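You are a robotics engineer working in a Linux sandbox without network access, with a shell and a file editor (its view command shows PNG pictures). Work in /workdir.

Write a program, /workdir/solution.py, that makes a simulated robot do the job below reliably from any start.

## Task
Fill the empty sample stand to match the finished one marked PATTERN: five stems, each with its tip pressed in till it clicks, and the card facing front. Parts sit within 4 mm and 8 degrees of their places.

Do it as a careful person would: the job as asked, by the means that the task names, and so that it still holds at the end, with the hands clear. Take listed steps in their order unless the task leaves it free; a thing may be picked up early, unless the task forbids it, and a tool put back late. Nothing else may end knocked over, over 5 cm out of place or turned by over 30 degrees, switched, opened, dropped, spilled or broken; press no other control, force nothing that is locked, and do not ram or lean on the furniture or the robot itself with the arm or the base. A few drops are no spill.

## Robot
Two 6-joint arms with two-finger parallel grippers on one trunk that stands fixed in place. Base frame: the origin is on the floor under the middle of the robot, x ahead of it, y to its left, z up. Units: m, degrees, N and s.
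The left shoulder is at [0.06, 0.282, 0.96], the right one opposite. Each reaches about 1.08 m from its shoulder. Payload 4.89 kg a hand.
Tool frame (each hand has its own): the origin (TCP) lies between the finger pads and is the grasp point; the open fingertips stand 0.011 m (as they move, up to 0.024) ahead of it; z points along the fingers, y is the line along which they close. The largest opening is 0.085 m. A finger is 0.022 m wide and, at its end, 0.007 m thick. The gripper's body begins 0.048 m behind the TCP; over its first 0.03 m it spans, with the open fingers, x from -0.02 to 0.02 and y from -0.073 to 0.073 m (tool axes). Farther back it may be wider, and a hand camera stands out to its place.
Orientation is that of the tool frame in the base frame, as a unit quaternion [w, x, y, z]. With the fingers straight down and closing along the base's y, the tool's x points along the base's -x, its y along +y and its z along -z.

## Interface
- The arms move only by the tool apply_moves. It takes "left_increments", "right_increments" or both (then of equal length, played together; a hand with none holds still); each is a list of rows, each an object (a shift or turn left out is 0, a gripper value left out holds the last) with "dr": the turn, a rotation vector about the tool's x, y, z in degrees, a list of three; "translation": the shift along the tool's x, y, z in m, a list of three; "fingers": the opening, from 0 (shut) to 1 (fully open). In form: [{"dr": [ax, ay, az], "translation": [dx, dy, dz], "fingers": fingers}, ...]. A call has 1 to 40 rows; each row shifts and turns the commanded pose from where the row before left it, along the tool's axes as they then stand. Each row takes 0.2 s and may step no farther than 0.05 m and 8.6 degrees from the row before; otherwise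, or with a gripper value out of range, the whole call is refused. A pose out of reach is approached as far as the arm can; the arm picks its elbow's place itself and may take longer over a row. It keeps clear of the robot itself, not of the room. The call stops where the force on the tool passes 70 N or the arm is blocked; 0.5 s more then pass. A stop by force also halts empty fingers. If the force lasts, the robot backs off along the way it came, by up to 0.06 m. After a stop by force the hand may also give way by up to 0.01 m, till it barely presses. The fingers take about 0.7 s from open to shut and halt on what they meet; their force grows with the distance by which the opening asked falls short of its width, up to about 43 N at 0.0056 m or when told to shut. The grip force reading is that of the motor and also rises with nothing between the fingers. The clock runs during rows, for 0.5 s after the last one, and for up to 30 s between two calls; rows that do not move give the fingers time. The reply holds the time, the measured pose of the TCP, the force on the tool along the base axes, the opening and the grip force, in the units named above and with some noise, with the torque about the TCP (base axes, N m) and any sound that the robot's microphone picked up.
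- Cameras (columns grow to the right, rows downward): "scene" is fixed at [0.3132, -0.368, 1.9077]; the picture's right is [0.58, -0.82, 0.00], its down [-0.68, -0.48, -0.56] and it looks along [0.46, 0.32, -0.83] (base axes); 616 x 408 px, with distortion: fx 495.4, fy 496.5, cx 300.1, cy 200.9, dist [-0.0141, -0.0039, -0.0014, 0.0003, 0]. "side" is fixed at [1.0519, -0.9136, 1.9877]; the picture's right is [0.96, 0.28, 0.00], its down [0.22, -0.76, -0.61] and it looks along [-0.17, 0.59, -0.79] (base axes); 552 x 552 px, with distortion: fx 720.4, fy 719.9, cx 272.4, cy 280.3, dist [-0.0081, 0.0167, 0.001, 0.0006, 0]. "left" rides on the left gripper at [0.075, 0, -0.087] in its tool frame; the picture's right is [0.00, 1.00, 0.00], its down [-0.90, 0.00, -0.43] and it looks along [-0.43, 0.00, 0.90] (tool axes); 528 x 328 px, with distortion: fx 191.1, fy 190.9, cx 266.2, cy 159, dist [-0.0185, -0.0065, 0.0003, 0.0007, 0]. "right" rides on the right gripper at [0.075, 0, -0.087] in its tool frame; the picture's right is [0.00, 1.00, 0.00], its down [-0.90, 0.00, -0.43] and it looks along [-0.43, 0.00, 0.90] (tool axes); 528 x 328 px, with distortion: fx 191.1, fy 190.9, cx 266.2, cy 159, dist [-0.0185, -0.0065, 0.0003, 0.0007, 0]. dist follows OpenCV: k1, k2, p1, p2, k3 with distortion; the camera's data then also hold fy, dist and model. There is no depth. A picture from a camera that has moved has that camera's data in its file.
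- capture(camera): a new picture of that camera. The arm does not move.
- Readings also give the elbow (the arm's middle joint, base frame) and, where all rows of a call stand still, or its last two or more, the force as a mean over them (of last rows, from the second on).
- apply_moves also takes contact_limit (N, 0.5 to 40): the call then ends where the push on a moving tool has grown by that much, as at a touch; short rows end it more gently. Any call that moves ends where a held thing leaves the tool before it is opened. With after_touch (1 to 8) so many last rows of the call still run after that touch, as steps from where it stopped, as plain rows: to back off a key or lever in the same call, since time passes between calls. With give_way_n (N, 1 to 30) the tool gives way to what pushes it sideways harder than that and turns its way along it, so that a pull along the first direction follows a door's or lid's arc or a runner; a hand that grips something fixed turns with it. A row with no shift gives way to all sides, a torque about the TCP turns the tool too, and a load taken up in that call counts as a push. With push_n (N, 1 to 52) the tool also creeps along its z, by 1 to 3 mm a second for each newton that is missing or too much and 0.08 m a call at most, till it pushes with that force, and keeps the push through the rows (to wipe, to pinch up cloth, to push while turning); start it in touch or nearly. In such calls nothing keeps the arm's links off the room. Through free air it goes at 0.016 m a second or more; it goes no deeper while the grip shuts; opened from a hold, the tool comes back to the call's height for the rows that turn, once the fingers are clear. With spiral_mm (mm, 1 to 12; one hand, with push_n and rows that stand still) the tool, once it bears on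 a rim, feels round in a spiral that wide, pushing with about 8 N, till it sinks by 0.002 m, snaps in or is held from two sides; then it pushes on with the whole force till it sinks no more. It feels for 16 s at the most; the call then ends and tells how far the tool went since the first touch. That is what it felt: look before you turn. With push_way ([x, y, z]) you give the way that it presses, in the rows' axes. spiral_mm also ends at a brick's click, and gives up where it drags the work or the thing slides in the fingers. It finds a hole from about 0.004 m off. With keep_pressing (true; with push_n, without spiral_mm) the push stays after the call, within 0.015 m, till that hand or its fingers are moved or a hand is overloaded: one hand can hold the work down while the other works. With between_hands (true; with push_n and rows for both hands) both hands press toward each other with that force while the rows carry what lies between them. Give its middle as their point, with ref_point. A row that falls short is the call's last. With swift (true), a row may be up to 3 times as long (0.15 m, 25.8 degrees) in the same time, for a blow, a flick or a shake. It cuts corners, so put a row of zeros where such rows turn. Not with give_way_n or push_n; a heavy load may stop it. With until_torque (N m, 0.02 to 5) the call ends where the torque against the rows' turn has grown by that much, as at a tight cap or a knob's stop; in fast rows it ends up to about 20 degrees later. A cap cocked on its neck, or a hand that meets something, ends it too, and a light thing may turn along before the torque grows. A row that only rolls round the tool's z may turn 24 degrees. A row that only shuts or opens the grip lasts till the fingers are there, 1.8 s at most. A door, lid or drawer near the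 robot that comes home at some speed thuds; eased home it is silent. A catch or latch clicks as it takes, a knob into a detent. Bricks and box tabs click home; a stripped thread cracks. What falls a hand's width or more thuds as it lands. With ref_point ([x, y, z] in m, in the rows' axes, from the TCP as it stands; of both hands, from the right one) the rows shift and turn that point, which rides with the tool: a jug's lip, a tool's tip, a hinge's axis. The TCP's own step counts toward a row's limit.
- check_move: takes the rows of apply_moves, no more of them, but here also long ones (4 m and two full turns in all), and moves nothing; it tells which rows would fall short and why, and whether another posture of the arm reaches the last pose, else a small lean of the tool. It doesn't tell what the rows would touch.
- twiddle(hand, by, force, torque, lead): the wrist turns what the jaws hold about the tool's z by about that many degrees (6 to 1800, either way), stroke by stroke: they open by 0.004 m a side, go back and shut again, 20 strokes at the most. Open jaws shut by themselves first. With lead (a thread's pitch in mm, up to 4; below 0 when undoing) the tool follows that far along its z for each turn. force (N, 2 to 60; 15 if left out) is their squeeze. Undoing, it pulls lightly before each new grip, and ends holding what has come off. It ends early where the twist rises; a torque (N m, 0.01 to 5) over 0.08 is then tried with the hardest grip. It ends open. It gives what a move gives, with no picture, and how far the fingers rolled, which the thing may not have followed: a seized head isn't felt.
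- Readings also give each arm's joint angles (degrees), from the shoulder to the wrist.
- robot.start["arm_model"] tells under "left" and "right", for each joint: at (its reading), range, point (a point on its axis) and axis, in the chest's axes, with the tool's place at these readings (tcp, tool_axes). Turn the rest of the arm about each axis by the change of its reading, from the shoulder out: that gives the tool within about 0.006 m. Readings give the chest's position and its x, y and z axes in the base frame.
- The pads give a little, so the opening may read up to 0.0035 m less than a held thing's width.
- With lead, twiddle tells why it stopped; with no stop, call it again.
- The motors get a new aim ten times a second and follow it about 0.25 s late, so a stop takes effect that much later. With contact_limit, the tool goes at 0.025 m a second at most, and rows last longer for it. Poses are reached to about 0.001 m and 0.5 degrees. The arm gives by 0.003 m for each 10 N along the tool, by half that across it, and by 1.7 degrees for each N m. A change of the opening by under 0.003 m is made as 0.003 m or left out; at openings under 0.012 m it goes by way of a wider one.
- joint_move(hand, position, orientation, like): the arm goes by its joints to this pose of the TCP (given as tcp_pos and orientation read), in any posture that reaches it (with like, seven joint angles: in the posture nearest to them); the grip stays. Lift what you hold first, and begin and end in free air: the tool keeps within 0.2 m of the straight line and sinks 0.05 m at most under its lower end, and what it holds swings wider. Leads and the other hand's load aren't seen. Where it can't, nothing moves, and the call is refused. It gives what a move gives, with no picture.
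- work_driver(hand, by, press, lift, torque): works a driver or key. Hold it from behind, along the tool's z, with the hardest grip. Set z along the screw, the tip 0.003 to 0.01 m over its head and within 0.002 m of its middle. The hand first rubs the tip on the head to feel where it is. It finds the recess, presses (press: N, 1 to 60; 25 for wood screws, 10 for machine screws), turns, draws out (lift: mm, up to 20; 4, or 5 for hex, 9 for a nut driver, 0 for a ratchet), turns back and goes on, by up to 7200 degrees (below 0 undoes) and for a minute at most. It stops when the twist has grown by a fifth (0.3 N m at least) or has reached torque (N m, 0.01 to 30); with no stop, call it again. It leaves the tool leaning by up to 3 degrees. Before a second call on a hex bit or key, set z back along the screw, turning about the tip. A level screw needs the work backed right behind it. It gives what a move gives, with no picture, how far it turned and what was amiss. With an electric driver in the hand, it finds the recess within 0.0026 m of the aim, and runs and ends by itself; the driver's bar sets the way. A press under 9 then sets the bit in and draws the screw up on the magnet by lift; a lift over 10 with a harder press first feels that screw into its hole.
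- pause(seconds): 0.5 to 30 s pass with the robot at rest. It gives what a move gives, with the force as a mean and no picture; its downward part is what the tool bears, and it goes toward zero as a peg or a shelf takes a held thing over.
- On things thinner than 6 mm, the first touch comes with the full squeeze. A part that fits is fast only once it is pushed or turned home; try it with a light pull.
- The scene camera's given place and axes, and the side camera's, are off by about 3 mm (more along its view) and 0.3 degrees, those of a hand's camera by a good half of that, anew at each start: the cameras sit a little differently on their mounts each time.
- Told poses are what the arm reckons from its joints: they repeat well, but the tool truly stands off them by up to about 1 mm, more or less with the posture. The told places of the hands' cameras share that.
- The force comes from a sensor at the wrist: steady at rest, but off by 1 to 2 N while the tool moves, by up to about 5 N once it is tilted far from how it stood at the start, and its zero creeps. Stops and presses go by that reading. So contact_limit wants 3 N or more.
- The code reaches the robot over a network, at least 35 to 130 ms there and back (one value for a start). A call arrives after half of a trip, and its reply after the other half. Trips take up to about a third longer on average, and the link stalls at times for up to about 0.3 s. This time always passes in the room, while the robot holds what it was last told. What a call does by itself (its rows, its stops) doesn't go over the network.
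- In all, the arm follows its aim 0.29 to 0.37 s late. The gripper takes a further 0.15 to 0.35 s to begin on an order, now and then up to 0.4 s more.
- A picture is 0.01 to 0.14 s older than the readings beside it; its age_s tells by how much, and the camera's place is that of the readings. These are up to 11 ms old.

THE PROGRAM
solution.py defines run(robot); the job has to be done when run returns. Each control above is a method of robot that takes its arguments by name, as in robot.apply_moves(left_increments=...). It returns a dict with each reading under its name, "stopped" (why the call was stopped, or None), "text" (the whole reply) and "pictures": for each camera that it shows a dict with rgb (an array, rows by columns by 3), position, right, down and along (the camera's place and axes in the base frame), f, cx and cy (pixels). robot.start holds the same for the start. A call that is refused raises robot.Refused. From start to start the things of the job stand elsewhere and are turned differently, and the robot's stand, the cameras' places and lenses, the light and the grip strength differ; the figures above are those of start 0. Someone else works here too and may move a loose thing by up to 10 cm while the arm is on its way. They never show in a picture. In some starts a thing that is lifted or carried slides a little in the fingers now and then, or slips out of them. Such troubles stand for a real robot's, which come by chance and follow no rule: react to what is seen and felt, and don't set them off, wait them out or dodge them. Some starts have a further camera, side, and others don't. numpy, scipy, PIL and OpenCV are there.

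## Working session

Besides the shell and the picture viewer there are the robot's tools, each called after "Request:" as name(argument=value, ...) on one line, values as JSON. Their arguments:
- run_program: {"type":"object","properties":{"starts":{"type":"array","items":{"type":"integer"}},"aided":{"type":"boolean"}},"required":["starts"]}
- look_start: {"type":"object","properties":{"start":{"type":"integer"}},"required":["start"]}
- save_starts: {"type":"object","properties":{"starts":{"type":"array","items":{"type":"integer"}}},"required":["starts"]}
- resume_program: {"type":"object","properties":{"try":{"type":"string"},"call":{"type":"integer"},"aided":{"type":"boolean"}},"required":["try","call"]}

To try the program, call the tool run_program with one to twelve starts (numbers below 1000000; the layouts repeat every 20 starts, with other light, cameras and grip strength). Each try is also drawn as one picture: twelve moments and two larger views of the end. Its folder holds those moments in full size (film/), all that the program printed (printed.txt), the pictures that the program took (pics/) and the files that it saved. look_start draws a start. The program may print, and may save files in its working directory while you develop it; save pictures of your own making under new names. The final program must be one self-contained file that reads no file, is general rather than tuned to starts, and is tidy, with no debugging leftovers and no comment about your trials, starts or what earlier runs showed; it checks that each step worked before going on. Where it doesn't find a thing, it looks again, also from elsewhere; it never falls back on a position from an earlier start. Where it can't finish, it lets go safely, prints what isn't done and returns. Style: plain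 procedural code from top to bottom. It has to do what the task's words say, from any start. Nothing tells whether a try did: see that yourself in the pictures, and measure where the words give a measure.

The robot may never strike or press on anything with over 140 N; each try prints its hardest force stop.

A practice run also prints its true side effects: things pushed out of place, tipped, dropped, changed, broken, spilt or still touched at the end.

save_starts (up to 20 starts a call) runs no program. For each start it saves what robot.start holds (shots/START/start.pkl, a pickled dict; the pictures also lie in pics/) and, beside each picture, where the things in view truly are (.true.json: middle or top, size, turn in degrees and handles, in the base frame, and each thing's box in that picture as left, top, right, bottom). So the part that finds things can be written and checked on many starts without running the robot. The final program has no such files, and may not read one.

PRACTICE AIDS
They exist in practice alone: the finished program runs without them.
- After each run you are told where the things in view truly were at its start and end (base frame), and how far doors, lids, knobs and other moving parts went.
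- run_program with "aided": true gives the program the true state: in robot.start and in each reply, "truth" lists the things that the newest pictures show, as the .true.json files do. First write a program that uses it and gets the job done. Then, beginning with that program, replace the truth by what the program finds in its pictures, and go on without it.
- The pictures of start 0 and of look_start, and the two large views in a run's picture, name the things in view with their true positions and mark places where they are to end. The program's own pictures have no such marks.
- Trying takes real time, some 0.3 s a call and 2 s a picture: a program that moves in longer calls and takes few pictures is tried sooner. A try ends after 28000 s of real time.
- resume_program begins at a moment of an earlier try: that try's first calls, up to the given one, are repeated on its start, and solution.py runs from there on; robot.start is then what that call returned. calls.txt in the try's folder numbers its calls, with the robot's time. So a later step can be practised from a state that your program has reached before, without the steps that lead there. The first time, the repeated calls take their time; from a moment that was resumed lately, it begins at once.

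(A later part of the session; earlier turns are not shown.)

```bash
cd /workdir; tail -5 mkset.log; ps aux | grep mkset | head -3; wc -l src/*.py; cat mk.sh; cat src/dev.py
```

```text
runs/034_start208 36
runs/034_start209 35
runs/034_start211 37
runs/034_start210 34
    19 src/c1.py
    22 src/c2.py
    32 src/c3.py
    62 src/dev.py
   305 src/p1.py
   246 src/p2.py
   488 src/p3.py
   292 src/p4.py
   669 src/p5.py
  2135 total
cd /workdir; cat src/p1.py src/p2.py src/p3.py src/p4.py src/p5.py src/dev.py > solution.py; python3 -c "import ast;ast.parse(open(\"solution.py\").read())"; wc -l solution.py


# ================= development wrapper
import sys,pickle,time,traceback
NOTES=[]; SKETCH=[]
def _f(x):
    if isinstance(x,(float,np.floating)): return '%.3f'%x if abs(x)<1 else '%.1f'%x
    if isinstance(x,(list,tuple,np.ndarray)): return '['+' '.join(_f(v) for v in x)+']'
    return str(x)
def note(*a): NOTES.append('%d '%(len(REC.log)-1)+' '.join(_f(x) for x in a))
_note=note
def note(*a):
    _note(*a)
    if a[0]=='SETBACK' and sum('SETBACK' in n for n in NOTES)>=SETBACKS: raise Enough
def draw(tag,pics,model,at): pass
LIMIT=1100; SETBACKS=12; DROP=0; CARDDROP=0
def slim(d):
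    if not isinstance(d,dict): return d
    return {**d,'text':d.get('text','')[-300:],'pictures':{c:{k:v for k,v in p.items() if k!='rgb'} for c,p in (d.get('pictures') or {}).items()}}
class Enough(BaseException): pass
class Rec:
    Refused=None
    def __init__(s,r):
        s.r=r; s.Refused=r.Refused; s.log=[]; s.truth={}; s.held=None; s.dropped=[]; s.rng=np.random.default_rng(int(r.start["pictures"]["left"]["rgb"].sum())); s.start=s.strip(r.start); s.log.append(('start',{},r.start))
    def strip(s,d):
        t=d.get('truth')
        if t:
            for x in (t.get('things') if isinstance(t,dict) else t): s.truth[x['name']]=x
        return {k:v for k,v in d.items() if k!='truth'}
    def call(s,n,k):
        if type(s.r).__name__=='Fake' or n!='apply_moves' or not(DROP or CARDDROP): return getattr(s.r,n)(**k)
        held=sys._getframe(2).f_locals['cell'].held; key=[a for a in k if a.endswith('increments')][0]
        if held is not s.held:
            s.held=held; s.wait=-1
            if held and s.rng.random()<(CARDDROP if held.name=='card' else DROP)*0.5**s.dropped.count(held.name): s.wait=s.rng.choice([1,3,4,4,4,4,4,5,6,7])
        if held and key.startswith(held.hand) and len(k)==1 and not any('fingers' in r for r in k[key]):
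            s.wait-=1
            if s.wait==-1:
                s.dropped.append(held.name); note('INJECT',held.name); m=s.rng.integers(1,len(k[key])+1)
                d=s.r.apply_moves(**{key:k[key][:m]+[{'fingers':0.3}]+[{}]*(2 if m<36 else 0)} if m<40 else {key:[{'fingers':0.3}]})
                d=s.r.apply_moves(**{key:[{'fingers':0},{}]}); return {**d,'stopped':'injected'}
        return s.r.apply_moves(**k)
    def __getattr__(s,n):
        def f(**k):
            if len(s.log)>LIMIT: raise Enough
            try: d=s.call(n,k)
            except s.Refused as e:
                s.log.append((n,k,str(e))); raise
            s.log.append((n,k,d))
            if d.get('heard') and d['heard']!='snap': note('HEARD',d['heard'])
            return s.strip(d)
        return f
_run=run
def run(robot):
    global REC
    REC=Rec(robot); t=time.time(); c=time.process_time()
    try: _run(REC)
    except Enough: pass
    except Exception: note(traceback.format_exc()); raise
    finally:
        note('END real',time.time()-t,'cpu',time.process_time()-c,'sim',[d['time_s'] for n,k,d in REC.log if isinstance(d,dict) and 'time_s' in d][-1])
        if type(robot).__name__!='Fake': pickle.dump([(n,k,slim(d)) for n,k,d in REC.log],open('log.pkl','wb')); open('notes.txt','w').write('\n'.join(NOTES)+'\n')
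```

```bash
cd /workdir; cat src/p1.py src/p2.py
```

```text
"""Fill the empty sample stand to match the one marked PATTERN.

Lengths are in metres and angles in degrees.  A pose is (position, rotation matrix) in the base
frame; a "spot" is (x, y, yaw) of a thing that stands flat on the bench, with its own x pointing
away from the robot.
"""
import functools
import itertools
from types import SimpleNamespace

import cv2
import numpy as np
from scipy.optimize import linear_sum_assignment
from scipy.spatial import cKDTree
from scipy.spatial.transform import Rotation

# ---------------------------------------------------------------- geometry

UP = np.array([0.0, 0.0, 1.0])
FINGERS_DOWN = np.diag([-1.0, 1.0, -1.0])
BENCH = 0.75
SKYLINE = 0.875


class Setback(Exception):
    """A step did not work out; the job goes on after a fresh look."""


def unit(v):
    return np.asarray(v, float) / max(np.linalg.norm(v), 1e-12)


def turn(axis, degrees=1.0):
    return Rotation.from_rotvec(np.asarray(axis, float) * degrees, degrees=True).as_matrix()


def heading(degrees):
    return np.array([np.cos(np.radians(degrees)), np.sin(np.radians(degrees)), 0.0])


def bearing(v):
    return np.degrees(np.arctan2(v[1], v[0]))


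def wrap(degrees):
    return (degrees + 180.0) % 360.0 - 180.0


def swing(a, b):
    """Rotation vector of the shortest turn from direction a to direction b."""
    cross = np.cross(unit(a), unit(b))
    return unit(cross) * np.degrees(np.arctan2(np.linalg.norm(cross), unit(a) @ unit(b)))


def tool(azimuth, tilt, roll=0.0):
    """Fingers down, leaning to point along the azimuth; the camera is on the rear side."""
    return turn(UP, azimuth) @ turn([1, 0, 0], roll) @ turn([0, 1, 0], -tilt) @ FINGERS_DOWN


def on_bench(spot):
    return np.array([spot[0], spot[1], BENCH]), turn(UP, spot[2])


def carry(pose, points):
    return np.asarray(points, float) @ pose[1].T + pose[0]


def local(pose, points):
    return (np.asarray(points, float) - pose[0]) @ pose[1]


def compose(outer, inner):
    return carry(outer, inner[0]), outer[1] @ inner[1]


def inverse(pose):
    return -pose[0] @ pose[1], pose[1].T


def shifted(pose, by):
    return pose[0] + np.asarray(by, float), pose[1]


def grid(*axes):
    return np.array(list(itertools.product(*axes)), float)


def span(reach, step):
    return np.arange(-round(reach / step), round(reach / step) + 1) * step


def block(x, y, z):
    """Corners of a box given in mm."""
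    return grid(x, y, z) / 1000


def lathe(*profile, at=(0, 0)):
    """Points of a convex round body from (height, radius) pairs in mm."""
    return np.array([[at[0] + r * np.cos(a), at[1] + r * np.sin(a), h] for h, r in profile
                     for a in np.arange(24) * np.pi / 12]) / 1000


# ---------------------------------------------------------------- reach and clearance

SIDE = {"left": 1, "right": -1}
OTHER = {"left": "right", "right": "left"}
SHOULDER = {hand: np.array([0.06, side * 0.42, 0.96]) for hand, side in SIDE.items()}
JOINT_LOW = np.array([-165, -90, 14, -60, 20, -170])
JOINT_HIGH = np.array([165, 105, 160, 268, 160, 170])
FULL_OPENING = 0.085
EMPTY = 0.0008


def wrist_and_pan(hand, pose):
    """The centre of the wrist, and the heading of the plane in which the arm bends."""
    wrist = pose[0] - 0.242 * pose[1][:, 2]
    away = wrist - SHOULDER[hand]
    return wrist, bearing(away) + SIDE[hand] * np.degrees(np.arcsin(0.134 / max(np.hypot(*away[:2]), 0.2)))


def posture(hand, pose):
    """Joint angles and the centres of the wrist's housings, or None if out of reach."""
    side, axes, (wrist, pan) = SIDE[hand], pose[1], wrist_and_pan(hand, pose)
    away = wrist - SHOULDER[hand]
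    if np.hypot(*away[:2]) < 0.2:
        return None
    ahead, across = heading(pan), heading(pan + 90)
    link = unit(np.cross(axes[:, 2], across))
    out, high = (away - 0.1 * link) @ ahead, (away - 0.1 * link)[2]
    bend = (out ** 2 + high ** 2 - 0.425 ** 2 - 0.392 ** 2) / (2 * 0.425 * 0.392)
    if abs(bend) >= 1:
        return None
    elbow = np.arccos(bend)
    lift = np.arctan2(out, high) - np.arctan2(0.392 * np.sin(elbow), 0.425 + 0.392 * bend)
    level = np.cross(across, link)
    joints = np.degrees([
        -side * np.radians(pan), lift, elbow, lift + elbow - np.arctan2(-link[2], link @ ahead),
        np.pi / 2 + np.arctan2(side * np.cross(level, axes[:, 2]) @ link, level @ axes[:, 2]),
        np.arctan2(side * np.cross(link, axes[:, 0]) @ axes[:, 2], -link @ axes[:, 0])])
    if (joints < JOINT_LOW).any() or (joints > JOINT_HIGH).any():
        return None
    housing = wrist - 0.1 * link
    return joints, np.array([wrist, housing, housing + side * 0.134 * across])


def within_reach(hand, pose):
    """The pose, drawn in toward the shoulder as far as it takes to reach it."""
    inward = unit((SHOULDER[hand] - pose[0]) * [1, 1, 0])
    nearer = (shifted(pose, back * inward) for back in np.arange(0, 0.25, 0.005))
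    return next((trial for trial in nearer if posture(hand, trial)), pose)


def finger_end(opening):
    """How far the fingertips stand ahead of the TCP."""
    return np.sqrt(0.0571 ** 2 - (opening / 2 - 0.0052) ** 2) - 0.0329


def hand_sections(opening):
    """The gripper as lofts of (z, x from, x to, half width) in mm."""
    end, half = finger_end(opening) * 1000, opening * 500
    return [[(end, -11, 11, half + 8), (end - 5, -11, 11, half + 13), (end - 22, -11, 11, half + 15),
             (end - 25, -17, 17, half + 22), (end - 44, -19, 19, half + 34),
             (-65, -20, 20, 66 + 0.3 * half), (-80, -36, 36, 60), (-95, -39, 39, 42),
             (-200, -42, 42, 42)],
            [(-79, -58, -30, 26), (-121, -58, -30, 26)],
            [(-79, 40, 104, 15), (-113, 40, 104, 15)]]


@functools.lru_cache(None)
def hand_points(opening):
    """Points on the gripper's surface, in the tool frame."""
    points = []
    for loft in hand_sections(opening):
        for a, b in zip(loft, loft[1:]):
            for z, x0, x1, y in np.linspace(a, b, int((a[0] - b[0]) / 10) + 2):
                xs = np.linspace(x0, x1, int((x1 - x0) / 9) + 2)
                ys = np.linspace(-y, y, int(y / 4.5) + 2)
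                points += [block(xs, (-y, y), [z]), block((x0, x1), ys, [z])]
    return np.vstack(points)


def prism(spot, x, y, height):
    """An obstacle on the bench: a box given in mm in the frame of a spot."""
    centre = carry(on_bench(spot), [sum(x) / 2000, sum(y) / 2000, 0])
    return [centre[0], centre[1], *heading(spot[2])[:2], (x[1] - x[0]) / 2000, (y[1] - y[0]) / 2000,
            BENCH + height / 1000]


def distance(points, prisms):
    """Distance from each point to the nearest obstacle; negative inside one."""
    x, y, cos, sin, half_x, half_y, top = np.array(prisms).T
    dx, dy = points[:, :1] - x, points[:, 1:2] - y
    gaps = np.array([abs(dx * cos + dy * sin) - half_x, abs(dy * cos - dx * sin) - half_y,
                     points[:, 2:] - top])
    return (np.linalg.norm(np.maximum(gaps, 0), axis=0) + np.minimum(gaps.max(0), 0)).min(1)


def clearance(hand, pose, shape, prisms, headroom=0.03):
    """Least gap between the hand and the obstacles; -1 if the pose, or that much above it, is out of reach."""
    arm = posture(hand, pose)
    if arm is None or posture(hand, shifted(pose, headroom * UP)) is None:
        return -1.0
    points = carry(pose, shape)
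    return min(distance(points, prisms).min(), points[shape[:, 2] < -0.04, 2].min() - BENCH,
               distance(arm[1], prisms).min() - 0.07, arm[1][:, 2].min() - BENCH - 0.07)


# ---------------------------------------------------------------- motion

def measured(cell, hand):
    w, x, y, z = cell.reading[hand + "_orientation"]
    return np.array(cell.reading[hand + "_tcp_pos"]), Rotation.from_quat([x, y, z, w]).as_matrix()


def opening(cell, hand):
    return float(np.clip(cell.reading[hand + "_opening"], 0, FULL_OPENING))


def load(cell, hand):
    return cell.reading[hand + "_ft_force"][2]


def lean_and_azimuth(axes):
    lean = swing(-UP, axes[:, 2])
    return lean, bearing((turn(lean, -1) @ axes @ FINGERS_DOWN)[:, 0])


def poses_between(hand, start, goal, step):
    """A straight path on which the wrist rolls the way that keeps it inside its range."""
    (lean0, azimuth0), (lean1, azimuth1) = lean_and_azimuth(start[1]), lean_and_azimuth(goal[1])
    pan0, pan1 = wrist_and_pan(hand, start)[1], wrist_and_pan(hand, goal)[1]
    twist = wrap(azimuth1 - pan1) - wrap(azimuth0 - pan0) + pan1 - pan0
    first, last = posture(hand, start), posture(hand, goal)
    if first and last:
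        change = last[0] - first[0]
        twist += 360 * round((SIDE[hand] * (change[5] - change[0]) - twist) / 360)
    count = int(np.ceil(max(np.linalg.norm(goal[0] - start[0]) / step - 1e-3,
                            (np.linalg.norm(lean1 - lean0) + abs(twist)) / 8 - 1e-3, 1)))
    return [(start[0] + (goal[0] - start[0]) * t,
             turn(lean0 + (lean1 - lean0) * t) @ tool(azimuth0 + twist * t, 0))
            for t in np.arange(1, count + 1) / count]


def move(cell, hand, *goals, step=0.03, fingers=None, rest=1, touch=None):
    """Go through the poses in straight lines.  Returns True if a touch ended the move.

    The robot takes rows to 0.1 mm and 0.01 degrees, so the commanded pose is tracked with rows
    that are rounded likewise."""
    path = [cell.aim[hand]]
    for goal in goals:
        path += poses_between(hand, path[-1], goal, step)
    path = path[1:] + [path[-1]] * rest
    options = {"contact_limit": touch} if touch else {}
    for first in range(0, len(path), 40):
        rows = []
        for position, axes in path[first:first + 40]:
            here, facing = cell.aim[hand]
            shift = np.round((position - here) @ facing, 4)
            spin = np.round(Rotation.from_matrix(facing.T @ axes).as_rotvec(degrees=True), 2)
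            cell.aim[hand] = here + facing @ shift, facing @ turn(spin)
            rows.append({"translation": shift.tolist(), "dr": spin.tolist()})
        if fingers is not None:
            rows[0]["fingers"] = min(fingers / FULL_OPENING, 1.0)
        cell.reading = cell.robot.apply_moves(**{hand + "_increments": rows}, **options)
        cell.clicked |= "snap" in str(cell.reading.get("heard"))
        stopped = cell.reading["stopped"]
        if stopped:
            cell.aim[hand] = measured(cell, hand)
        if cell.held and opening(cell, cell.held.hand) < EMPTY:
            name, cell.held = cell.held.name, None
            raise Setback(f"the {name} slipped out of the fingers")
        if stopped and touch:
            return True
        if stopped:
            raise Setback(f"the {hand} hand's move was cut short: {stopped}")
    return False


def set_fingers(cell, hand, width):
    move(cell, hand, fingers=width)
    return opening(cell, hand)


def travel(cell, hand, goal, fingers=None, aside=(0, 0, 0)):
    """Rise clear of everything on the bench, cross over, and come straight down.  Tells if the goal was reached.

    The crossing goes by way of a point that lies "aside" from the goal."""
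    start, shape = cell.aim[hand], hand_points(0)
    if cell.held and cell.held.hand == hand:
        shape = np.vstack([shape, carry(cell.held.grip, np.vstack(SHAPES[cell.held.name]))])
    hang = max(-(shape @ axes[2]).min() for _, axes in [start, *poses_between(hand, start, goal, 1)])
    up, over = (shifted(pose, max(SKYLINE + hang - pose[0][2], 0) * UP) for pose in (start, goal))
    corners = [start, up, *[shifted(over, aside)] * any(aside), over, goal]
    path = [pose for a, b in zip(corners, corners[1:]) for pose in poses_between(hand, a, b, 0.03)]
    move(cell, hand, *(within_reach(hand, pose) for pose in path), step=0.045, fingers=fingers)
    error = measured(cell, hand)[0] - cell.aim[hand][0]
    cell.aim[hand] = shifted(cell.aim[hand], error if np.linalg.norm(error) > 0.002 else error / 2)
    return np.linalg.norm(cell.aim[hand][0] - goal[0]) < 0.01


def park(cell, hand):
    goal = np.array([0.45, SIDE[hand] * 0.5, 1.0]), tool(0, 0)
    if np.linalg.norm(cell.aim[hand][0] - goal[0]) > 0.01:
        travel(cell, hand, goal)

# ---------------------------------------------------------------- pictures

def picture(cell, hand, raw):
    """A hand camera's picture, with its hand's pose and with colours relative to the bench's."""
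    place, mount = cell.mounts[hand]
    axes = np.array([raw["right"], raw["down"], raw["along"]], float)
    facing = axes.T @ mount
    pose = np.array(raw["position"], float) - facing @ place, facing
    pic = SimpleNamespace(hand=hand, raw=raw, axes=axes, pose=pose, image=raw["rgb"].astype(np.float32),
                          eye=carry(pose, place + cell.lens_shift[hand]))
    pic.mask = open_view(pic, finger_bodies(pose, opening(cell, hand)), 1)
    points = grid(np.arange(*cell.area[:2], 0.005), np.arange(*cell.area[2:], 0.005), [BENCH])
    pixels = project(pic, points[ground(cell, points) == BENCH])
    bare = pic.mask * open_view(pic, [body for name in cell.spots for body in bodies_of(cell, name, cell.spots[name])])
    colours = sample(pic.image, pixels)[sample(bare, pixels) > 0.99]
    if len(colours) > 100:
        ranked = colours[np.argsort(colours.sum(1))]
        cell.white[hand] = ranked[int(0.55 * len(ranked)):int(0.8 * len(ranked))].mean(0)
    pic.image /= cell.white[hand]
    return pic


def take(cell, hand):
    return picture(cell, hand, cell.robot.capture(camera=hand)["pictures"][hand])


def pads(end, width, half=11, thick=8):
    return [block((-half, half), (s * width * 500, s * (width * 500 + thick)),
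                  (end * 1000 - 37.5, end * 1000)) for s in (-1, 1)]


def finger_bodies(pose, width):
    """Convex bodies that cover the two fingers."""
    end, half = finger_end(width) * 1000, width * 500
    bodies = pads(end / 1000, width, 10.3)
    for s in (-1, 1):
        bodies.append(block((-11, 10), (s * (half + 7), s * (half + 15)), (end - 50, end - 12)))
        bodies.append(np.vstack([block((-17, 17), (s * (half + 4), s * (half + 23)), [end - 30]),
                                 block((-19, 14), (s * 3, s * 72), [-62])]))
    bodies.append(block((-20, 14), (-45, 45), (-62, -48)))
    return [carry(pose, body) for body in bodies]


def flatten(pic, points):
    seen = (points - pic.eye) @ pic.axes.T
    return seen[..., :2] / np.maximum(seen[..., 2:], 1e-3)


def project(pic, points):
    x, y = np.moveaxis(np.clip(flatten(pic, points), -2.5, 2.5), -1, 0)
    k1, k2, p1, p2, k3 = pic.raw["dist"]
    r2 = x * x + y * y
    gain = 1 + np.minimum(r2, 3) * (k1 + np.minimum(r2, 3) * (k2 + np.minimum(r2, 3) * k3))
    return np.stack([pic.raw["f"] * (x * gain + 2 * p1 * x * y + p2 * (r2 + 2 * x * x)) + pic.raw["cx"],
                     pic.raw["fy"] * (y * gain + p1 * (r2 + 2 * y * y) + 2 * p2 * x * y) + pic.raw["cy"]],
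                    -1) - 0.5


def sample(image, pixels):
    """Bilinear look-up; zero outside the picture."""
    flat = np.asarray(pixels, np.float32).reshape(-1, 2)
    padded = np.pad(flat, ((0, -len(flat) % 1024 + 1024), (0, 0))).reshape(-1, 1024, 2)
    values = cv2.remap(image, padded[..., 0], padded[..., 1], cv2.INTER_LINEAR)
    return values.reshape(-1, *image.shape[2:])[:len(flat)].reshape(pixels.shape[:-1] + image.shape[2:])


def blur(image, sigma):
    return cv2.GaussianBlur(image, (0, 0), sigma)


def open_view(pic, bodies, margin=2):
    """Mask of the pixels that the bodies don't cover."""
    mask = np.ones(pic.image.shape[:2], np.uint8)
    for body in bodies:
        if ((body - pic.eye) @ pic.axes[2]).min() > 0.005:
            cv2.fillConvexPoly(mask, cv2.convexHull(np.round(project(pic, body)).astype(np.int32)), 0)
    size = np.ones((2 * margin + 1,) * 2, np.uint8)
    return cv2.erode(mask, size, borderValue=0).astype(np.float32)


def changes(view, empty):
    """The view with only what has come into it since the empty picture was taken."""
    gain = np.median((view.image + 0.05) / (empty.image + 0.05), axis=(0, 1))
    return SimpleNamespace(**{**vars(view), "image": view.image - gain * empty.image})


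def close_up(pic, point):
    """The part of a picture round a point, as an ideal camera that looks straight there would see it.

    Its "grain" holds the doubled direction of the edge at each pixel, and the mask; "glints" marks round
    highlights, "dots" whatever is small and much brighter than its surroundings."""
    along = unit(point - pic.eye)
    right = unit(np.cross(pic.axes[1], along))
    axes, focal = np.array([right, np.cross(along, right), along]), 1.25 * pic.raw["f"]
    columns, rows = np.meshgrid(np.arange(200) - 99.5, np.arange(200) - 99.5)
    pixels = project(pic, pic.eye + np.dstack([columns / focal, rows / focal, np.ones_like(rows)]) @ axes)
    image, mask = sample(pic.image, pixels), sample(pic.mask, pixels)
    down, across = np.gradient(blur(image, 1), axis=(0, 1))
    grain = ((across + 1j * down) ** 2).sum(-1) / ((across ** 2 + down ** 2).sum(-1) + 0.015 ** 2)
    (yy, xy), (_, xx) = map(np.gradient, np.gradient(blur(image.mean(-1), 2.0)))
    glints = np.tanh(np.maximum(-(xx + yy) / 2 - np.hypot((xx - yy) / 2, xy), 0) / 0.014)
    dots = np.tanh(cv2.morphologyEx(image.mean(-1), cv2.MORPH_TOPHAT, np.ones((9, 9))) / 0.3) * mask
    return SimpleNamespace(eye=pic.eye, axes=axes, raw=dict(f=focal, fy=focal, cx=100, cy=100, dist=[0] * 5),
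                           image=image, mask=mask, glints=blur(cv2.dilate(glints, np.ones((5, 5))), 1), dots=dots,
                           grain=np.float32(np.dstack([grain.real, grain.imag, mask])))


def nearness(pic, points):
    """A weight that favours the pictures taken from close by."""
    return (0.3 / np.linalg.norm(points - pic.eye, axis=-1)) ** 4


def likeness(colours, wanted, shade=0.35, tint=0.12):
    """1 where the colours are the wanted one, falling to 0; shading counts less than hue."""
    def split(c):
        level = np.mean(c, -1, keepdims=True)
        return np.log(level[..., 0] + 0.12), (c - level) / (level + 0.15)

    (level, hue), (level0, hue0) = split(colours), split(np.array(wanted))
    slack = tint + 0.25 * np.linalg.norm(hue0, axis=-1)
    return np.exp(-0.5 * ((level - level0) ** 2 / shade ** 2 + ((hue - hue0) ** 2).sum(-1) / slack ** 2))


# ---------------------------------------------------------------- fitting models to edges

def outline(pic, bodies):
    """Points along the silhouettes of convex bodies, as weights on the bodies' stacked corners.

    Returns the two corner indices and the fraction for each point, and its normal in the picture.
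    Points that another body covers are left out."""
    corners = np.vstack(bodies)
    flat = flatten(pic, corners) * pic.raw["f"]
    firsts = np.cumsum([0] + [len(body) for body in bodies])
    hulls = [a + cv2.convexHull(flat[a:b].astype(np.float32), returnPoints=False)[:, 0]
             for a, b in zip(firsts, firsts[1:])]
    found = []
    for hull in hulls:
        after = np.roll(hull, -1)
        run = np.r_[0, np.cumsum(np.linalg.norm(flat[after] - flat[hull], axis=1))]
        count = int(np.clip(run[-1] / 1.5, 8, 300))
        along = (np.arange(count) + 0.5) * run[-1] / count
        i = np.clip(np.searchsorted(run, along) - 1, 0, len(hull) - 1)
        a, b, part = hull[i], after[i], (along - run[i]) / (run[i + 1] - run[i] + 1e-12)
        at = flat[a] + (flat[b] - flat[a]) * part[:, None]
        keep = np.ones(count, bool)
        for other in hulls:
            if other is not hull:
                edge = flat[np.roll(other, -1)] - flat[other]
                out = edge[:, ::-1] * [1, -1] / (np.linalg.norm(edge, axis=1, keepdims=True) + 1e-12)
                keep &= ((at[:, None] - flat[other]) * out).sum(-1).max(1) > 0.7
        found.append((a[keep], b[keep], part[keep]))
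    a, b, part = (np.concatenate(column) for column in zip(*found))
    edge = flat[b] - flat[a]
    return a, b, part[:, None], edge[:, ::-1] * [1, -1] / (np.linalg.norm(edge, axis=1)[:, None] + 1e-12)


def edge_offsets(pic, pixels, normals, reach):
    """Distance in pixels along each normal to the strongest near edge, and its strength."""
    steps = np.arange(-reach - 1, reach + 1.01, 0.5)
    line = pixels[:, None] + steps[:, None] * normals[:, None]
    tangent = (normals[:, ::-1] * [1, -1])[:, None]
    profile = sum(sample(pic.image, line + k * tangent) for k in (-0.8, 0, 0.8)) / 3
    slope = np.linalg.norm(profile[:, 2:] - profile[:, :-2], axis=-1)
    peak = (slope[:, 1:-1] >= slope[:, 2:]) & (slope[:, 1:-1] >= slope[:, :-2])
    best = np.argmax(peak * slope[:, 1:-1] * np.exp(-0.85 * (steps[2:-2] / reach) ** 2), 1)
    rows = np.arange(len(slope))
    before, at, after = (slope[rows, best + k] for k in range(3))
    finer = 0.25 * np.clip((before - after) / np.minimum(before - 2 * at + after, -1e-6), -1, 1)
    return steps[2:-2][best] + finer, at * peak[rows, best]


def fit(pics, model, guess, spread, reaches=(3, 2, 1.5, 1.5), contrast=0.1):
    """Adjust the numbers of model(numbers, pic) -> bodies till the outlines lie on edges.

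    Returns the numbers and the share of the visible outline that has an edge under it."""
    guess, spread = np.array(guess, float), np.array(spread, float)
    numbers = guess
    for reach in reaches:
        slopes, offsets, weights = [], [], []
        for pic in pics:
            a, b, part, normals = outline(pic, model(numbers, pic))
            pixels = []
            for trial in [numbers, *(numbers + np.diag(spread) / 100)]:
                corners = np.vstack(model(trial, pic))
                pixels.append(project(pic, corners[a] * (1 - part) + corners[b] * part))
            seen = sample(pic.mask, pixels[0]) > 0.99
            offset, strength = edge_offsets(pic, pixels[0], normals, reach)
            slopes.append(100 * ((np.array(pixels[1:]) - pixels[0]) * normals).sum(-1).T[seen])
            offsets.append(offset[seen])
            weights.append(np.minimum(strength[seen] / contrast, 1) ** 2)
        slopes, offsets, weights = np.vstack(slopes), np.concatenate(offsets), np.concatenate(weights)
        if len(offsets) < 8:
            return guess, 0.0
        step = np.zeros(len(guess))
        for scale in (reach, reach / 2, reach / 3, max(reach / 4, 0.4)):
            trust = weights / (1 + ((offsets - slopes @ step) / scale) ** 2) ** 2
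            step = np.linalg.solve(slopes.T @ (slopes * trust[:, None]) + np.eye(len(guess)) / 2,
                                   slopes.T @ (trust * offsets) + (guess - numbers) / spread / 2)
        numbers = numbers + step * spread
    return numbers, float(np.mean(weights * (abs(offsets - slopes @ step) < 0.7)))


def edge_scores(pics, bodies, shifts, contrast=0.1):
    """For each shift of the bodies, how well their outlines meet edges (0 to 1)."""
    total, count = np.zeros(len(shifts)), np.zeros(len(shifts))
    corners = np.vstack(bodies)
    for pic in pics:
        a, b, part, normals = outline(pic, bodies)
        pixels = project(pic, corners[a] * (1 - part) + corners[b] * part + shifts[:, None])
        smooth = blur(pic.image, 0.7)
        step = sample(smooth, pixels + 0.7 * normals) - sample(smooth, pixels - 0.7 * normals)
        seen = sample(pic.mask, pixels) > 0.99
        total += (np.tanh(np.linalg.norm(step, axis=-1) / (2 * contrast)) * seen).sum(1)
        count += seen.sum(1)
    return total / np.maximum(count, 0.5 * count.max() + 10)


def agreement(views, bodies, shifts):
    """For each shift of the bodies, how well their outlines follow the grain of the close-ups (-1 to 1)."""
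    total, count = np.zeros(len(shifts)), np.zeros(len(shifts))
    corners = np.vstack(bodies)
    for view in views:
        a, b, part, normals = outline(view, bodies)
        pixels = project(view, corners[a] * (1 - part) + corners[b] * part + shifts[:, None])
        (cos, sin, seen), (x, y) = np.moveaxis(sample(view.grain, pixels), -1, 0), normals.T
        total += (seen * (cos * (x * x - y * y) + sin * 2 * x * y)).sum(1)
        count += seen.sum(1)
    return total / np.maximum(count, 0.5 * count.max() + 10)


def calibrate(cell, hand, pics):
    """Find the camera's true place on the hand from the open fingers in its pictures."""
    bare = [SimpleNamespace(**{**vars(pic), "mask": open_view(pic, finger_bodies(pic.pose, FULL_OPENING)[2:], 1)})
            for pic in pics]
    shape = pads(0.0099, FULL_OPENING, 9.1)
    steps = span(0.005, 0.001)
    shifts = grid(steps, steps, 2 * steps) @ cell.mounts[hand][1]
    scores = sum(edge_scores([pic], [carry(pic.pose, pad) for pad in shape], -shifts @ pic.pose[1].T, 0.25)
                 for pic in bare)
    shift, _ = fit(bare, lambda n, pic: [carry(pic.pose, pad - n) for pad in shape],
                   shifts[scores.argmax()], [0.003] * 3, contrast=0.2)
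    cell.lens_shift[hand] = cell.lens_shift[hand] + shift
    for pic in pics:
        pic.eye = pic.eye + pic.pose[1] @ shift
```

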